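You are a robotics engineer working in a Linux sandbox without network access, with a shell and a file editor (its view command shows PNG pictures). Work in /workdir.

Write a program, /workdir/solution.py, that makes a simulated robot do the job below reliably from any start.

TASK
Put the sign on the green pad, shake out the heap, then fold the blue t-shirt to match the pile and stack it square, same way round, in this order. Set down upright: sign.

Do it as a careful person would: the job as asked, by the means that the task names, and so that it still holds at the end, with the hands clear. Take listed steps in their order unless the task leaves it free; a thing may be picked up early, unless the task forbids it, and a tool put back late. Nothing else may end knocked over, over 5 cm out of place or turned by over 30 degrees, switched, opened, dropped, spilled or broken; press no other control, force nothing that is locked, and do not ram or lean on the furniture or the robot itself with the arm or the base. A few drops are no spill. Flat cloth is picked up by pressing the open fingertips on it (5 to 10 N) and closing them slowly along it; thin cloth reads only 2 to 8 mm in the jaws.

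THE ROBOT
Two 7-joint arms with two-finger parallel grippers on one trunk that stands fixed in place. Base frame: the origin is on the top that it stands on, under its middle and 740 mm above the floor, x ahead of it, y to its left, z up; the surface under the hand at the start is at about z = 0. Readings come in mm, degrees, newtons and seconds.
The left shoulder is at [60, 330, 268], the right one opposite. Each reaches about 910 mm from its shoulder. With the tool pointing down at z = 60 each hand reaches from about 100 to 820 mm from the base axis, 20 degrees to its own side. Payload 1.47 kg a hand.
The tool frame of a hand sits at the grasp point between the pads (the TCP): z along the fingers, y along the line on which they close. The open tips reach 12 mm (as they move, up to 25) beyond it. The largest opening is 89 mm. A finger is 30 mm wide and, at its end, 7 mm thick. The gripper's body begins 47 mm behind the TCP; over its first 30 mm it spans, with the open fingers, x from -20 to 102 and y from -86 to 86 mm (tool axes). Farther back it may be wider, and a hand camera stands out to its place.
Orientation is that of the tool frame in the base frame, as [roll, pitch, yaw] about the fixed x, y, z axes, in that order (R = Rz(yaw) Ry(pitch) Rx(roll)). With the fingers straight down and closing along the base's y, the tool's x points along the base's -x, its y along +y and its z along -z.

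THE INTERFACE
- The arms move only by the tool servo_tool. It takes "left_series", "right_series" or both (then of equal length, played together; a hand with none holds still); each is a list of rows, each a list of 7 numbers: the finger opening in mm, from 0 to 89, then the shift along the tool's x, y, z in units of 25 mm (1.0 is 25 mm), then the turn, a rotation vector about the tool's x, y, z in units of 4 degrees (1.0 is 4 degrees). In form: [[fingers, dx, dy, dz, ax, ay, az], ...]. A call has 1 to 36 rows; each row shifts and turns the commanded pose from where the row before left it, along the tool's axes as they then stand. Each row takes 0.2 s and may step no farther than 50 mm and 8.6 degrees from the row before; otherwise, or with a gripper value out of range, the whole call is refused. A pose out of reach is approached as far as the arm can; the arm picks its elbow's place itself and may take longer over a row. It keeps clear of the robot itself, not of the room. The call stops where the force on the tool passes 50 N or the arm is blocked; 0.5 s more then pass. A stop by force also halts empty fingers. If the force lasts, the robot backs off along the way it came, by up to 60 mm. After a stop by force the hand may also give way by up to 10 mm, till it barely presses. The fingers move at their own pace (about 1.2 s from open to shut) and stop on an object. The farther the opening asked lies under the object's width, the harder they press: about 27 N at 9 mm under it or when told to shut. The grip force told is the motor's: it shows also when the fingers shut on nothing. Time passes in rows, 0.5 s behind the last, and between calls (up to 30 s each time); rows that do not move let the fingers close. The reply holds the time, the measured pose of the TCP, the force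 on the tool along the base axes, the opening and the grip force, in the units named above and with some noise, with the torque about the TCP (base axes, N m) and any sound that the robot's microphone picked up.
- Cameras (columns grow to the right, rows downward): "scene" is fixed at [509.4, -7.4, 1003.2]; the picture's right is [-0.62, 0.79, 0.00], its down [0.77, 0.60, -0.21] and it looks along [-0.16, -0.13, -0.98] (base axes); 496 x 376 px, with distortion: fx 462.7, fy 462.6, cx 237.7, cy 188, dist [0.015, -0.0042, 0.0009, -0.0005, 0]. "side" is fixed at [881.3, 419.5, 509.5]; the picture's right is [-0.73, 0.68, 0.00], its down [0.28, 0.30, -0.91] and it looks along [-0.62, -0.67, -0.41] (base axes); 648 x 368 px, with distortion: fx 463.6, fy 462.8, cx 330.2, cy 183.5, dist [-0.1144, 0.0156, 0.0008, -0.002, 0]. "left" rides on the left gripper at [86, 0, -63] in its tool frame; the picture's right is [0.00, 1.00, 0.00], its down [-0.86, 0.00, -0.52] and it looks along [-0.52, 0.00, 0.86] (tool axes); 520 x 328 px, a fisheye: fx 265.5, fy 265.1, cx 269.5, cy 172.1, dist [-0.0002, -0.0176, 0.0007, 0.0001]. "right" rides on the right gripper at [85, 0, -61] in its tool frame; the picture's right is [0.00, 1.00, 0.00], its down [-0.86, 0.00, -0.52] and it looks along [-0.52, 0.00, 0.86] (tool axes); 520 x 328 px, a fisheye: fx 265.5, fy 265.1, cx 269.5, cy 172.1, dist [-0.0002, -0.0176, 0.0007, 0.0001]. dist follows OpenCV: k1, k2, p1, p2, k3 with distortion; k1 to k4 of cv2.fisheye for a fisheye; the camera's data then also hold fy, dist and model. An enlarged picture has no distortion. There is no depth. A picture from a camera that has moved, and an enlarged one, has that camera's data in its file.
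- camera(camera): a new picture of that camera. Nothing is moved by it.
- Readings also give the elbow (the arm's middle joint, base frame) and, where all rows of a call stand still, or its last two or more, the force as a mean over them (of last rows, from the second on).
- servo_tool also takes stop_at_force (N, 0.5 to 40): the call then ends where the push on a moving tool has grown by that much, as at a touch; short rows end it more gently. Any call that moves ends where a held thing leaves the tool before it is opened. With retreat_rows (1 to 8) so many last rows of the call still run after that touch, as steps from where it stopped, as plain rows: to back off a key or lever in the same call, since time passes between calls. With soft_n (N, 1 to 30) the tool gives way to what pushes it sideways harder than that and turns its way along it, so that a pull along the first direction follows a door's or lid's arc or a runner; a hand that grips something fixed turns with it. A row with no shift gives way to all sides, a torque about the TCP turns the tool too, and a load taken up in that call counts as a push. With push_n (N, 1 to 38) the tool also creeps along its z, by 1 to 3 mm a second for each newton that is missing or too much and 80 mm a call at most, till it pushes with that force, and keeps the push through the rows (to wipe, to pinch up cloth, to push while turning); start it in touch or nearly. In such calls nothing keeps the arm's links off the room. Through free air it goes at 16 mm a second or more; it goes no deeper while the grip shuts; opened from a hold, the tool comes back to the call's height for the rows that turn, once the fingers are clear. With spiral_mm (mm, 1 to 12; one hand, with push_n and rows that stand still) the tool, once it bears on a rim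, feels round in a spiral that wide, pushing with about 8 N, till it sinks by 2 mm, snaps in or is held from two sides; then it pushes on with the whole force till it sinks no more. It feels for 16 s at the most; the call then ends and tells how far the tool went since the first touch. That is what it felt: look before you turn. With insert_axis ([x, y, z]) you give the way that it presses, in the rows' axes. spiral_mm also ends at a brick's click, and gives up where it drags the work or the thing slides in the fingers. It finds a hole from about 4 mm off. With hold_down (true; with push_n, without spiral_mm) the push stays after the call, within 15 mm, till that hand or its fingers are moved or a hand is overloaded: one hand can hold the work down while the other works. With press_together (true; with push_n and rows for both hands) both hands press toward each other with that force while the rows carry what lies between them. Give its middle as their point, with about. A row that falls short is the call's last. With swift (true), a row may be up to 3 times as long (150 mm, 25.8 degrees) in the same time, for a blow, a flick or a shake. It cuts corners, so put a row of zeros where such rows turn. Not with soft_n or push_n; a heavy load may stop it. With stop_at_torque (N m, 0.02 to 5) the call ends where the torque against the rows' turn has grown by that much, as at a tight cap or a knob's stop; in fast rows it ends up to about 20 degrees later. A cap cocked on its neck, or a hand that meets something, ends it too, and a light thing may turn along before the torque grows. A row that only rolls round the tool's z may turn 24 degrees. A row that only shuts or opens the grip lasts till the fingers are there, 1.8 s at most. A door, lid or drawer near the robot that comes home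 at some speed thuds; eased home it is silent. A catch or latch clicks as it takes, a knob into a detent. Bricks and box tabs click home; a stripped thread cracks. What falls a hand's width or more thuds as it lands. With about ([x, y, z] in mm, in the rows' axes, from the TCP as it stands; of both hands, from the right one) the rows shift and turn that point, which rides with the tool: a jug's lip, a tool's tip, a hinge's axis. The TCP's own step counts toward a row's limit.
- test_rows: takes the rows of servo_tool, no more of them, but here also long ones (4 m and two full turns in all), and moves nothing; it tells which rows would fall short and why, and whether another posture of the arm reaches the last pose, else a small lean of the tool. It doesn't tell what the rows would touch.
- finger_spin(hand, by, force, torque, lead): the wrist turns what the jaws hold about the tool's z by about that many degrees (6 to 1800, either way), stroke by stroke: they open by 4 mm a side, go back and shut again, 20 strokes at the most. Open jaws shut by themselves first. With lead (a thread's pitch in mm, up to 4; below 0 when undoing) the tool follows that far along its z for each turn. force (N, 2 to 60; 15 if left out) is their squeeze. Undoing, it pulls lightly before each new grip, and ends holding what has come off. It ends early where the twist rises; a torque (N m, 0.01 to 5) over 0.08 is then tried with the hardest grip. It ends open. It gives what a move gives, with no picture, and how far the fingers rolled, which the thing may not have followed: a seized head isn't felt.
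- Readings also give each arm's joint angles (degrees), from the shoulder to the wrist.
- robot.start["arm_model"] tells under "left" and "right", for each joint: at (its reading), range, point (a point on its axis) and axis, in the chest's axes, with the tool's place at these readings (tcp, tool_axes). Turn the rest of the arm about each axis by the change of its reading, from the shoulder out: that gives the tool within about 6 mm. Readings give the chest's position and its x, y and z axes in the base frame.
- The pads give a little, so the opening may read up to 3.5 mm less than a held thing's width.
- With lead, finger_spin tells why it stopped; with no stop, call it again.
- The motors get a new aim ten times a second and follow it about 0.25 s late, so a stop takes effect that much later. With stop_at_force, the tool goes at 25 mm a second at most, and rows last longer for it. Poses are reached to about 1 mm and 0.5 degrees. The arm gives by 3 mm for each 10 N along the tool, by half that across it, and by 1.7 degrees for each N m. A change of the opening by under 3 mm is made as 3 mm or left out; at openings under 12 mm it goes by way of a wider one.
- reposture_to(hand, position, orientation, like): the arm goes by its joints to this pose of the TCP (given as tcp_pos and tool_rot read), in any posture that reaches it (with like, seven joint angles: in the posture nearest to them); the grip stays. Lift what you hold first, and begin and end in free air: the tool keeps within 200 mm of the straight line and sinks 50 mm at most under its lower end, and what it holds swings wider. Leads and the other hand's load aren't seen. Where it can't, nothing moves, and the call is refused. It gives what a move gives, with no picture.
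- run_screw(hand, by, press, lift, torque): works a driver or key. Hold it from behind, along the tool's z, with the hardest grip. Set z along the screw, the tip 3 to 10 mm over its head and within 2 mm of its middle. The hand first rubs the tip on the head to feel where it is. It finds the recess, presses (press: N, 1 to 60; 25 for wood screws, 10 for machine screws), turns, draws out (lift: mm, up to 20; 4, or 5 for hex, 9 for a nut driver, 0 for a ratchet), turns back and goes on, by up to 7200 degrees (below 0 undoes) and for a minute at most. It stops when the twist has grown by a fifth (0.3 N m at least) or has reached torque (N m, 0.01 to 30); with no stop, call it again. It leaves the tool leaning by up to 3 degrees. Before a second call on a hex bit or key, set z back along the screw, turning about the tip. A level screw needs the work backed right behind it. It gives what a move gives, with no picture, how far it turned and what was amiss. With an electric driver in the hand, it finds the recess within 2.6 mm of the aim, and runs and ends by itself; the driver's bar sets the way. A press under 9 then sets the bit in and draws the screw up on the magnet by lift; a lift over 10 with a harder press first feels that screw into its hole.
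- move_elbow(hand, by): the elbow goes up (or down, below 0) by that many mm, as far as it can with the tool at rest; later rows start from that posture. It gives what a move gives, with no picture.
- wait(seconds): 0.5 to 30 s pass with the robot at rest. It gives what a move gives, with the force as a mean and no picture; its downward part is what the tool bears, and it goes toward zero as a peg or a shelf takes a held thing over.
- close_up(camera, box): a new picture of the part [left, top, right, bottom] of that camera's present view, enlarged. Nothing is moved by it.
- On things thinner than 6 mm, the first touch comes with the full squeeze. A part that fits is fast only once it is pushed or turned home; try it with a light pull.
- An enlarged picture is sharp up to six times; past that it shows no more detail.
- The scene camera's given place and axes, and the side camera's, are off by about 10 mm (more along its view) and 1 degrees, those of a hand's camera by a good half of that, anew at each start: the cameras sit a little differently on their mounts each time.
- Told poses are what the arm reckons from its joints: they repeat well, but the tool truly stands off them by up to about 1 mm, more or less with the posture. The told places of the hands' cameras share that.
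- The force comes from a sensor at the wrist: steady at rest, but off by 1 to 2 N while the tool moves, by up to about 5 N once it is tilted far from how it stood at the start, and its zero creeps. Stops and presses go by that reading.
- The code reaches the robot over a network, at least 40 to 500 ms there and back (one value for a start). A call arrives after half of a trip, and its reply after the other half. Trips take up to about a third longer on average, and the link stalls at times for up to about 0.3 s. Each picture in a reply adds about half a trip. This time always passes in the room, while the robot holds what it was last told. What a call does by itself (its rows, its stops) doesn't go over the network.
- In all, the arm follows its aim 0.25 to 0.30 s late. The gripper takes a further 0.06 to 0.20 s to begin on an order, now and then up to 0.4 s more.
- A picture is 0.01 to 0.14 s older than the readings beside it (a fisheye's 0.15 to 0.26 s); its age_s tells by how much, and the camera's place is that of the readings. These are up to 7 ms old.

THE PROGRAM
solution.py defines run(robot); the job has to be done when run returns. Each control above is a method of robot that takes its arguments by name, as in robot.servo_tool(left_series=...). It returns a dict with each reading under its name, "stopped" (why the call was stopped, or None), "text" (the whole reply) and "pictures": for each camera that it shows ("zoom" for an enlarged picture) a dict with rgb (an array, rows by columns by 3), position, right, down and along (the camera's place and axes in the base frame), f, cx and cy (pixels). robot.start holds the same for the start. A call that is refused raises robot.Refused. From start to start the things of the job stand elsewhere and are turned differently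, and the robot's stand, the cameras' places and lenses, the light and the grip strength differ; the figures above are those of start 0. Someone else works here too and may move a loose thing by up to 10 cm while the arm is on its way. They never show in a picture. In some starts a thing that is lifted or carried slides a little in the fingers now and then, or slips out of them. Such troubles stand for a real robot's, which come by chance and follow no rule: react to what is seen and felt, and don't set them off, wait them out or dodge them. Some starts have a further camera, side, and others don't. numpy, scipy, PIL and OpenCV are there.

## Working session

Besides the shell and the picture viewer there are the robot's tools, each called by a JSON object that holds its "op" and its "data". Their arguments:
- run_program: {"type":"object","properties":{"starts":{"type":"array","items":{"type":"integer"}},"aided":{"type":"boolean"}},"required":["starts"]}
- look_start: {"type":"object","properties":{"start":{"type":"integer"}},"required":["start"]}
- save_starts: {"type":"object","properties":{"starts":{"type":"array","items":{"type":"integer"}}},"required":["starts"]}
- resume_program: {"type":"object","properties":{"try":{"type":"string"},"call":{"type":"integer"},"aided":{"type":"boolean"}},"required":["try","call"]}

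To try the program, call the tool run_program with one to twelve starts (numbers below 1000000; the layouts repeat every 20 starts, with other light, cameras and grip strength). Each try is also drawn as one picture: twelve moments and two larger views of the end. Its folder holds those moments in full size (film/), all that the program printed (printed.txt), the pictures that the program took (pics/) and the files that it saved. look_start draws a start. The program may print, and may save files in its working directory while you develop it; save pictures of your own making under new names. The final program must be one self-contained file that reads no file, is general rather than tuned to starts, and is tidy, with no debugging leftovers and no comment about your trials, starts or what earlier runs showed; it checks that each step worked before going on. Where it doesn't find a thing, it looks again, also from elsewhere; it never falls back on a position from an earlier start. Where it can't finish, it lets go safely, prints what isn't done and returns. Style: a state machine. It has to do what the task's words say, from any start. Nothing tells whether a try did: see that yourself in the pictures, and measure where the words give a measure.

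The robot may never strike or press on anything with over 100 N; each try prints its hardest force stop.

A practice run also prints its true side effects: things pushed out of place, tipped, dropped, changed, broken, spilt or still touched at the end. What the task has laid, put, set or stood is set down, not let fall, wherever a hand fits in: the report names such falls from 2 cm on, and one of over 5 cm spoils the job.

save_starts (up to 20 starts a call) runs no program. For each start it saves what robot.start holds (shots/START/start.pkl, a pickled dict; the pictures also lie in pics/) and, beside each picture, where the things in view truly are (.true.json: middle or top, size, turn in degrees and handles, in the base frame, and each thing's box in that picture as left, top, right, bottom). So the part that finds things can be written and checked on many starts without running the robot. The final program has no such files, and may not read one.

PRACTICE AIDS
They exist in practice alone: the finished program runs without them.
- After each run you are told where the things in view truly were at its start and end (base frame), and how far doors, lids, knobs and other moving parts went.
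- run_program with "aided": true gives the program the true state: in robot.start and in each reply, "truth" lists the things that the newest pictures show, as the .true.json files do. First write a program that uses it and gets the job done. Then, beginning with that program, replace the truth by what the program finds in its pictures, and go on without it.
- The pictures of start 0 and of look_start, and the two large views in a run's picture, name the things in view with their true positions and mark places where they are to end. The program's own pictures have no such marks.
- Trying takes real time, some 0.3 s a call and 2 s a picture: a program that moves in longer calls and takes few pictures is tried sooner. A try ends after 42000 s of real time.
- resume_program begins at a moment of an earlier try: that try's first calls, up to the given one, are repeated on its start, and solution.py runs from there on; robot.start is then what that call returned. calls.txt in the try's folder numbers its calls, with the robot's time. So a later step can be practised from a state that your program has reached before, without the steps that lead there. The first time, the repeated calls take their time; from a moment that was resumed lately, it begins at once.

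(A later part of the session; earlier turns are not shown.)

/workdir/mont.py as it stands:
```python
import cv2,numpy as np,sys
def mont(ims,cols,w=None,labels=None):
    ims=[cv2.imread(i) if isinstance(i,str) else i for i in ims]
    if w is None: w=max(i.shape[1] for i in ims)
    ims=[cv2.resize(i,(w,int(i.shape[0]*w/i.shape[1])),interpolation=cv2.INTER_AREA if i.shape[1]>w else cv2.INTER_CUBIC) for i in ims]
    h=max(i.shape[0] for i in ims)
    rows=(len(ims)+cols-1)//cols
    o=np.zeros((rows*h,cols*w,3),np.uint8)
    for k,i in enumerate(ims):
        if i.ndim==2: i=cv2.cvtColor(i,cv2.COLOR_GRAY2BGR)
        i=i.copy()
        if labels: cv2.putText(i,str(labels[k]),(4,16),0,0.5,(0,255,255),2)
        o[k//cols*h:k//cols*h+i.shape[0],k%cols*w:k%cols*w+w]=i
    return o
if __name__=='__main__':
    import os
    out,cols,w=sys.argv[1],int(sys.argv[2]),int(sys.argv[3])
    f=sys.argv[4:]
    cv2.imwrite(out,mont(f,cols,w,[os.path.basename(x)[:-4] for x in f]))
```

View /workdir/v/a.jpg

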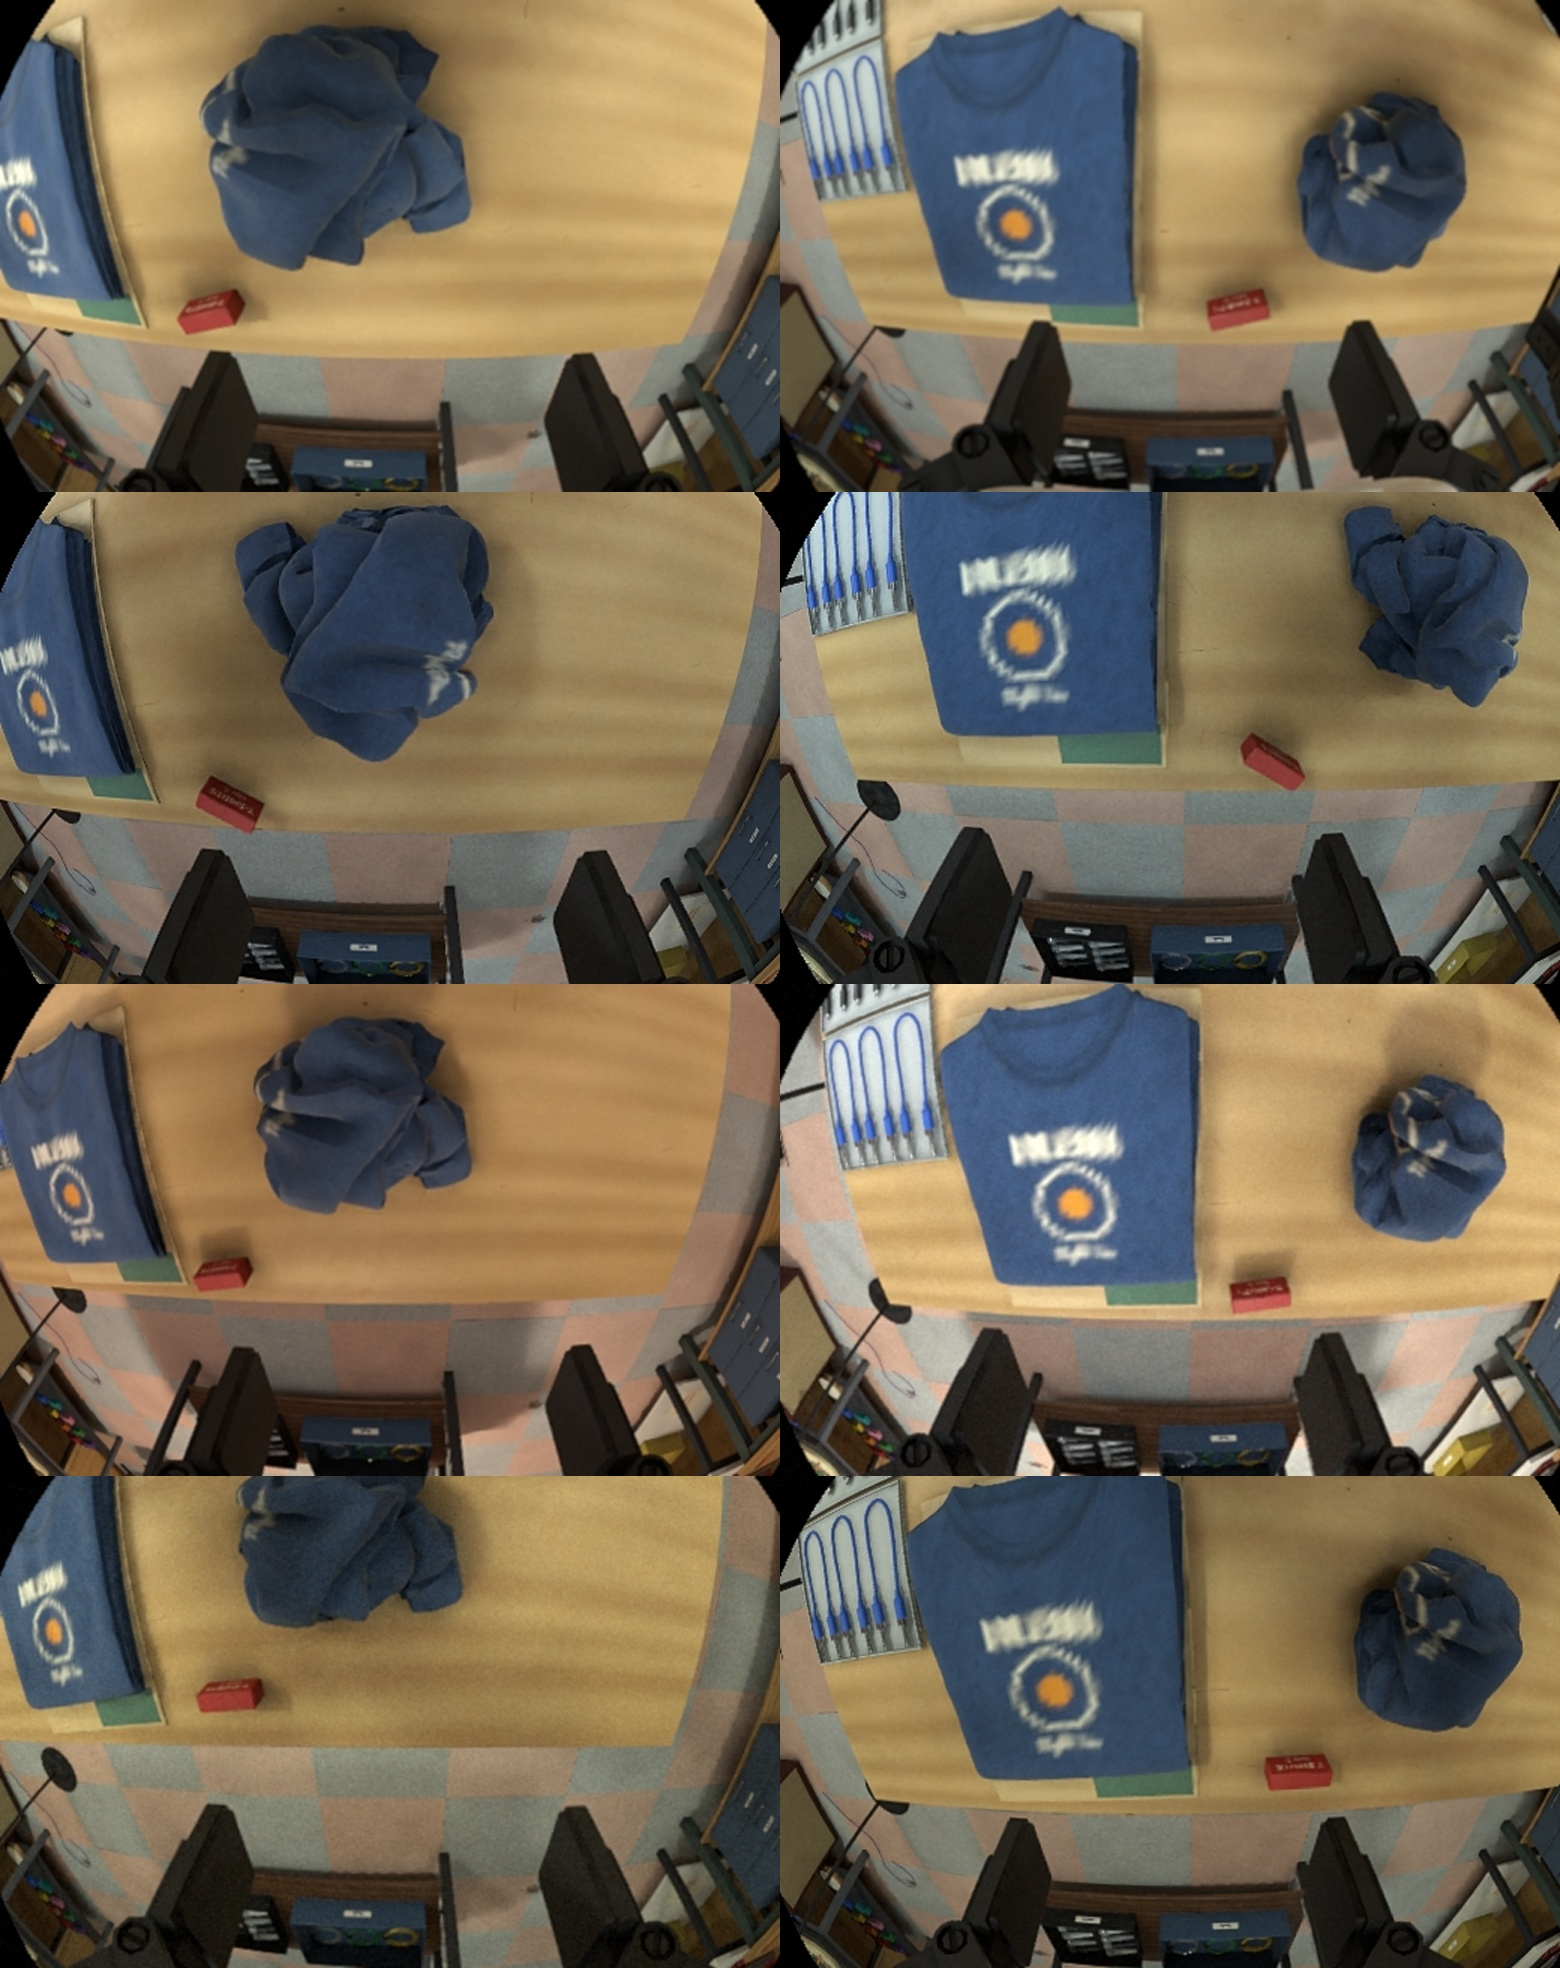

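```bash
cd /workdir; which gcc cc g++ clang tcc as ld rustc go; python3 -c "import numba" ; python3 -c "import sklearn"; python3 -c "import matplotlib"; python3 -c "import torch"; lscpu | grep -E "Model name|Flags" | cut -c1-900; df -h /workdir | tail -1
mkdir -p src; cat > src/base.py <<'E'
import math
import time

import cv2
import numpy as np
from scipy import ndimage, optimize
from scipy.spatial.transform import Rotation, Slerp

HANDS = ("left", "right")
DOWN = np.diag([-1.0, 1.0, -1.0])
OPEN = 89.0


def vec(*a):
    return np.array(a, float)


def unit(v):
    v = np.asarray(v, float)
    return v / max(np.linalg.norm(v), 1e-9)


def turn(axis, degrees):
    return Rotation.from_rotvec(unit(axis) * math.radians(degrees)).as_matrix()


def down(yaw=0.0, lean=0.0, toward=0.0):
    """Fingers down, turned by yaw about the vertical, their tips leaning toward a heading."""
    t = math.radians(toward)
    return turn([math.sin(t), -math.cos(t), 0], lean) @ turn([0, 0, 1], yaw) @ DOWN


class Camera:
    def __init__(self, pic):
        self.rgb = np.asarray(pic["rgb"])
        self.pos = np.array(pic["position"], float)
        self.axes = np.array([pic["right"], pic["down"], pic["along"]], float)
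        self.f = vec(pic["f"], pic.get("fy", pic["f"]))
        self.c = vec(pic["cx"], pic["cy"])
        self.dist = np.array(pic.get("dist", np.zeros(5)), float)
        self.fisheye = pic.get("model") == "fisheye"

    def _bend(self, x, y):
        k1, k2, p1, p2, k3 = self.dist
        r2 = np.minimum(x * x + y * y, 1.6)
        g = 1 + r2 * (k1 + r2 * (k2 + r2 * k3))
        return (x * g + 2 * p1 * x * y + p2 * (r2 + 2 * x * x),
                y * g + p1 * (r2 + 2 * y * y) + 2 * p2 * x * y)

    def _fish(self, t):
        k, t2 = self.dist, t * t
        return 1 + t2 * (k[0] + t2 * (k[1] + t2 * (k[2] + t2 * k[3])))

    def project(self, points):
        q = (np.asarray(points, float) - self.pos) @ self.axes.T
        if self.fisheye:
            r = np.hypot(q[..., 0], q[..., 1]) + 1e-9
            t = np.minimum(np.arctan2(r, q[..., 2]), 1.6)
            s = t * self._fish(t) / r
            x, y = q[..., 0] * s, q[..., 1] * s
        else:
            z = np.maximum(q[..., 2], 1e-3)
            x, y = self._bend(q[..., 0] / z, q[..., 1] / z)
        return np.stack([x, y], -1) * self.f + self.c

    def rays(self, pixels):
        p = (np.asarray(pixels, float) - self.c) / self.f
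        u, v = p[..., 0], p[..., 1]
        if self.fisheye:
            r = np.hypot(u, v) + 1e-9
            t = r.copy()
            for _ in range(8):
                t = r / self._fish(t)
            d = np.stack([u / r * np.sin(t), v / r * np.sin(t), np.cos(t)], -1)
        else:
            x, y = u.copy(), v.copy()
            for _ in range(10):
                bx, by = self._bend(x, y)
                x, y = x + u - bx, y + v - by
            d = np.stack([x, y, np.ones_like(x)], -1)
            d /= np.linalg.norm(d, axis=-1, keepdims=True)
        return d @ self.axes

    def on_level(self, pixels, z):
        d = self.rays(pixels)
        return self.pos + d * ((z - self.pos[2]) / np.minimum(d[..., 2], -1e-3))[..., None]


class Arms:
    def __init__(self, robot):
        self.robot = robot
        self.grip = {h: OPEN if robot.start[h + "_gripper_width"] > 80 else 0.0 for h in HANDS}
        self.last = robot.start
        self.calls = 0

    def note(self, reply):
        self.calls += 1
        if "left_tcp_pos" in reply:
            self.last = reply
        return reply

    def pos(self, hand):
        return np.array(self.last[hand + "_tcp_pos"], float)

    def rot(self, hand):
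        return Rotation.from_euler("xyz", self.last[hand + "_tool_rot"], degrees=True).as_matrix()

    def look(self, camera):
        return Camera(self.note(self.robot.camera(camera=camera))["pictures"][camera])

    def rows(self, hand, poses):
        p, r, out = self.pos(hand), self.rot(hand), []
        for q, s, g in poses:
            out.append([float(g), *(r.T @ (q - p) / 25).tolist(),
                        *(Rotation.from_matrix(r.T @ s).as_rotvec(degrees=True) / 4).tolist()])
            p, r = q, s
        return out

    def play(self, tracks, **options):
        n = len(next(iter(tracks.values())))
        for k in range(0, n, 36):
            series = {h + "_series": self.rows(h, t[k:k + 36]) for h, t in tracks.items()}
            reply = self.note(self.robot.servo_tool(**series, **options))
            for h, t in tracks.items():
                self.grip[h] = t[k:k + 36][-1][2]
            if reply["stopped"]:
                break
        return reply

    def tracks(self, legs, step=45.0, hold=0):
        """legs: list of {hand: (position, rotation, opening)}; None keeps a part as it is."""
        hands = [h for h in HANDS if any(h in leg for leg in legs)]
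        now = {h: (self.pos(h), self.rot(h), self.grip[h]) for h in hands}
        out = {h: [] for h in hands}
        for leg in legs:
            goal, n = {}, leg.get("rows", 1)
            for h in hands:
                want = (tuple(leg.get(h, ())) + (None,) * 3)[:3]
                goal[h] = [a if b is None else b for a, b in zip(now[h], want)]
                goal[h][0] = np.array(goal[h][0], float)
                angle = math.degrees(Rotation.from_matrix(now[h][1].T @ goal[h][1]).magnitude())
                n = max(n, math.ceil(np.linalg.norm(goal[h][0] - now[h][0]) / leg.get("step", step)),
                        math.ceil(angle / leg.get("turn", 7.8)))
            for h in hands:
                rv = Rotation.from_matrix(now[h][1].T @ goal[h][1]).as_rotvec()
                for k in range(1, n + 1):
                    out[h].append((now[h][0] + (goal[h][0] - now[h][0]) * k / n,
                                   now[h][1] @ Rotation.from_rotvec(rv * k / n).as_matrix(), goal[h][2]))
            now = goal
        for h in hands:
            out[h] += [out[h][-1]] * hold
        return out

    def go(self, *legs, step=45.0, hold=0, **options):
        return self.play(self.tracks(legs, step, hold), **options)
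E
cat > src/dev.py <<'E'

import pickle, os, sys
T0 = time.time()
def log(a, tag, r=None):
    r = r or a.last
    print(f"[{tag}] real {time.time()-T0:.0f} t={r.get('time')} calls={a.calls} stopped={r.get('stopped')}", flush=True)
    for h in HANDS:
        print("   ", h, r.get(h+"_tcp_pos"), r.get(h+"_tool_rot"), "F", r.get(h+"_force"), "w", r.get(h+"_gripper_width"), r.get(h+"_grasp_force"), "q", r.get(h+"_joint angles"), flush=True)
def truth(r):
    for t in r.get("truth", []) or []:
        if isinstance(t, dict) and t.get("name","").startswith("blue"): print("    truth", t, flush=True); return t
E
cat > e1.py <<'E'
def run(robot):
    a = Arms(robot)
    print(os.getcwd(), os.listdir('.'), sys.executable)
    print(robot.start.get("truth"))
    log(a, "start")
    r = a.go({"right": ([330, -450, 400], down(0))}); log(a, "right away"); print(r.keys()); print(r["text"]); print(r.get("pictures", {}).keys())
    r = a.go({"left": ([386, 15, 200], down(0))}, {"left": ([386, 15, 70],), "step": 25}); log(a, "down")
    r = a.go({"left": (None, None, 0)}); log(a, "shut")
    r = a.go({"left": ([386, 15, 400],)}); log(a, "up")
    a.look("side"); log(a, "pic")
    r = a.go({"left": ([420, 100, 780], down(0, 80, -30))}); log(a, "up2")
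    r = a.note(robot.wait(seconds=2)); log(a, "wait")
    for c in ("side", "scene", "left", "right"):
        r = robot.camera(camera=c); truth(r)
    print(r["text"], r.keys())
    log(a, "end")
E
cat > mk.sh <<'E'
#!/bin/bash
cat src/base.py src/dev.py "$@" > solution.py
E
chmod +x mk.sh; ./mk.sh e1.py
```

```text
/dev/vda        252G  1.4G   80G   2% /
which: no gcc in (/usr/local/sbin:/usr/local/bin:/usr/sbin:/usr/bin:/sbin:/bin)
which: no cc in (/usr/local/sbin:/usr/local/bin:/usr/sbin:/usr/bin:/sbin:/bin)
which: no g++ in (/usr/local/sbin:/usr/local/bin:/usr/sbin:/usr/bin:/sbin:/bin)
which: no clang in (/usr/local/sbin:/usr/local/bin:/usr/sbin:/usr/bin:/sbin:/bin)
which: no tcc in (/usr/local/sbin:/usr/local/bin:/usr/sbin:/usr/bin:/sbin:/bin)
which: no as in (/usr/local/sbin:/usr/local/bin:/usr/sbin:/usr/bin:/sbin:/bin)
which: no ld in (/usr/local/sbin:/usr/local/bin:/usr/sbin:/usr/bin:/sbin:/bin)
which: no rustc in (/usr/local/sbin:/usr/local/bin:/usr/sbin:/usr/bin:/sbin:/bin)
which: no go in (/usr/local/sbin:/usr/local/bin:/usr/sbin:/usr/bin:/sbin:/bin)
Traceback (most recent call last):
  File "<string>", line 1, in <module>
    import numba
ModuleNotFoundError: No module named 'numba'
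Traceback (most recent call last):
  File "<string>", line 1, in <module>
    import sklearn
ModuleNotFoundError: No module named 'sklearn'
Traceback (most recent call last):
  File "<string>", line 1, in <module>
    import matplotlib
ModuleNotFoundError: No module named 'matplotlib'
Traceback (most recent call last):
  File "<string>", line 1, in <module>
    import torch
ModuleNotFoundError: No module named 'torch'
bash: lscpu: command not found
```

{"op": "run_program", "data": {"starts": [0], "aided": true}}

```text
start 0: the program ran to its end; ended at 16 s after 11 calls; force stops 0; side effects: bt shirt is still touched; picture: runs/002_start0/film.png
truly, at the start (base frame, mm): sign middle [574.0, -145.0, 20.0], turned 106.0 degrees; green pad top [589.0, -345.0, 6.0], turned 88.0 degrees; blue tour t-shirt middle [386.0, 15.0, 41.0], its own corners (two of the hem, then the upper outer ends) [[481.0, 28.0, 9.0], [378.0, -7.0, 1.0], [472.0, 122.0, 8.0], [461.0, -49.0, 1.0]], the middle of its top edge [280.0, 50.0, 4.0], 12% lying open; folded tour t-shirt middle [376.0, -416.0, 35.0], turned 89.0 degrees; folded tour t-shirt middle [371.0, -406.0, 15.0], turned 87.0 degrees; shirt board middle [411.0, -411.0, 3.0], turned 88.0 degrees
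truly, at the end (base frame, mm): sign middle [574.0, -145.0, 20.0], turned 106.0 degrees; green pad top [589.0, -345.0, 6.0], turned 88.0 degrees; blue tour t-shirt middle [474.0, 72.0, 684.0], its own corners (two of the hem, then the upper outer ends) [[537.0, 137.0, 645.0], [478.0, 88.0, 722.0], [446.0, 128.0, 510.0], [543.0, 87.0, 551.0]], the middle of its top edge [483.0, 32.0, 501.0], 8% lying open; folded tour t-shirt middle [376.0, -416.0, 35.0], turned 89.0 degrees; folded tour t-shirt middle [371.0, -406.0, 15.0], turned 87.0 degrees; shirt board middle [411.0, -411.0, 3.0], turned 88.0 degrees; patch plug middle [352.0, -616.0, 11.0], turned 90.0 degrees; patch plug middle [352.0, -656.0, 11.0], turned 90.0 degrees; patch lead middle [253.0, -636.0, 7.0]
, 0.1, -180.0] F [-0.3, 0.1, 0.1] w 88.7 0.2 q [52.2, -54.2, -37.9, 115.5, -31.7, 108.9, -163.6]
[up2] real 764 t=12.9 calls=6 stopped=None
    left [419.8, 100.2, 781.0] [-109.3, 58.9, -136.3] F [-0.6, -0.5, -1.4] w 13.9 26.0 q [36.8, -32.7, -1.6, 99.4, -10.9, 33.5, -141.1]
    right [329.6, -450.7, 400.2] [179.9, 0.1, -180.0] F [-0.1, 0.1, 0.1] w 88.7 0.1 q [52.2, -54.2, -37.9, 115.5, -31.7, 108.9, -163.6]
[wait] real 905 t=15.5 calls=7 stopped=None
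    left [420.0, 100.1, 779.9] [-109.0, 58.8, -136.3] F [-0.3, -0.7, -1.4] w 13.9 26.0 q [37.2, -32.8, -2.0, 99.8, -10.6, 33.1, -141.4]
    right [329.6, -450.7, 400.2] [179.9, 0.1, -180.0] F [0.0, 0.1, 0.1] w 88.7 0.1 q [52.2, -54.2, -37.9, 115.5, -31.7, 108.9, -163.6]
    truth {'name': 'blue tour t-shirt', 'centre': [474.0, 72.0, 684.0], 'corners': [[366.0, 62.0, 704.0], [509.0, -56.0, 559.0], [570.0, 118.0, 682.0], [472.0, 157.0, 806.0]], 'top_z': 836.0, 'own_corners': [[537.0, 137.0, 645.0], [478.0, 88.0, 722.0], [446.0, 129.0, 511.0], [543.0, 87.0, 551.0]], 'lies_open': 0.08, 'neck': [482.0, 33.0, 501.0]}
    truth {'name': 'blue tour t-shirt', 'centre': [474.0, 72.0, 684.0], 'corners': [[366.0, 62.0, 704.0], [509.0, -56.0, 559.0], [570.0, 117.0, 682.0], [472.0, 157.0, 806.0]], 'top_z': 836.0, 'own_corners': [[537.0, 137.0, 645.0], [478.0, 88.0, 722.0], [445.0, 127.0, 510.0], [543.0, 87.0, 551.0]], 'lies_open': 0.08, 'neck': [482.0, 33.0, 501.0]}
    truth {'name': 'blue tour t-shirt', 'centre': [474.0, 72.0, 684.0], 'corners': [[366.0, 62.0, 703.0], [509.0, -56.0, 559.0], [570.0, 117.0, 682.0], [472.0, 157.0, 806.0]], 'top_z': 836.0, 'own_corners': [[537.0, 137.0, 645.0], [478.0, 88.0, 722.0], [444.0, 126.0, 510.0], [543.0, 87.0, 551.0]], 'lies_open': 0.08, 'neck': [483.0, 33.0, 501.0]}
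    truth {'name': 'blue tour t-shirt', 'centre': [474.0, 72.0, 684.0], 'corners': [[366.0, 62.0, 703.0], [509.0, -56.0, 559.0], [569.0, 117.0, 682.0], [472.0, 157.0, 806.0]], 'top_z': 836.0, 'own_corners': [[537.0, 137.0, 645.0], [478.0, 88.0, 722.0], [445.0, 127.0, 510.0], [543.0, 87.0, 551.0]], 'lies_open': 0.08, 'neck': [483.0, 32.0, 501.0]}
taken dict_keys(['stopped', 'text', 'taken', 'truth', 'pictures'])
[end] real 943 t=15.5 calls=7 stopped=None
    left [420.0, 100.1, 779.9] [-109.0, 58.8, -136.3] F [-0.3, -0.7, -1.4] w 13.9 26.0 q [37.2, -32.8, -2.0, 99.8, -10.6, 33.1, -141.4]
    right [329.6, -450.7, 400.2] [179.9, 0.1, -180.0] F [0.0, 0.1, 0.1] w 88.7 0.1 q [52.2, -54.2, -37.9, 115.5, -31.7, 108.9, -163.6]
```

View /workdir/runs/002_start0/film.png

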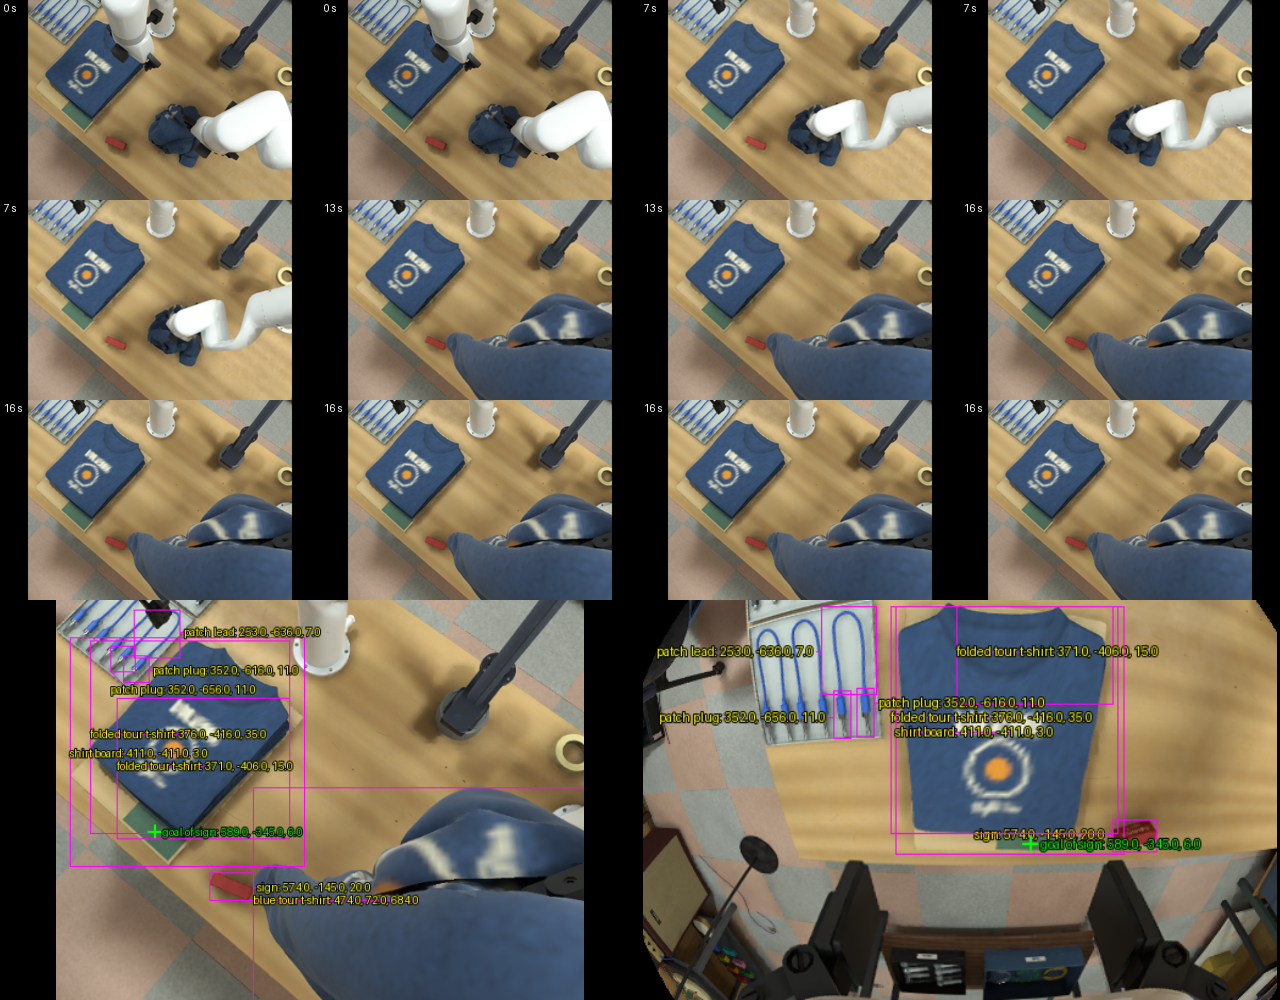

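```bash
cd /workdir; python3 mont.py v/a.jpg 2 648 runs/002_start0/pics/{006_side,010_side,012_left,013_right}.png; python3 - <<'E'
import cv2
from mont import *
import glob
cv2.imwrite('v/b.jpg',mont(['shots/5/pics/000_scene.png'],1,1240))
E
```

```text
(no output)
```

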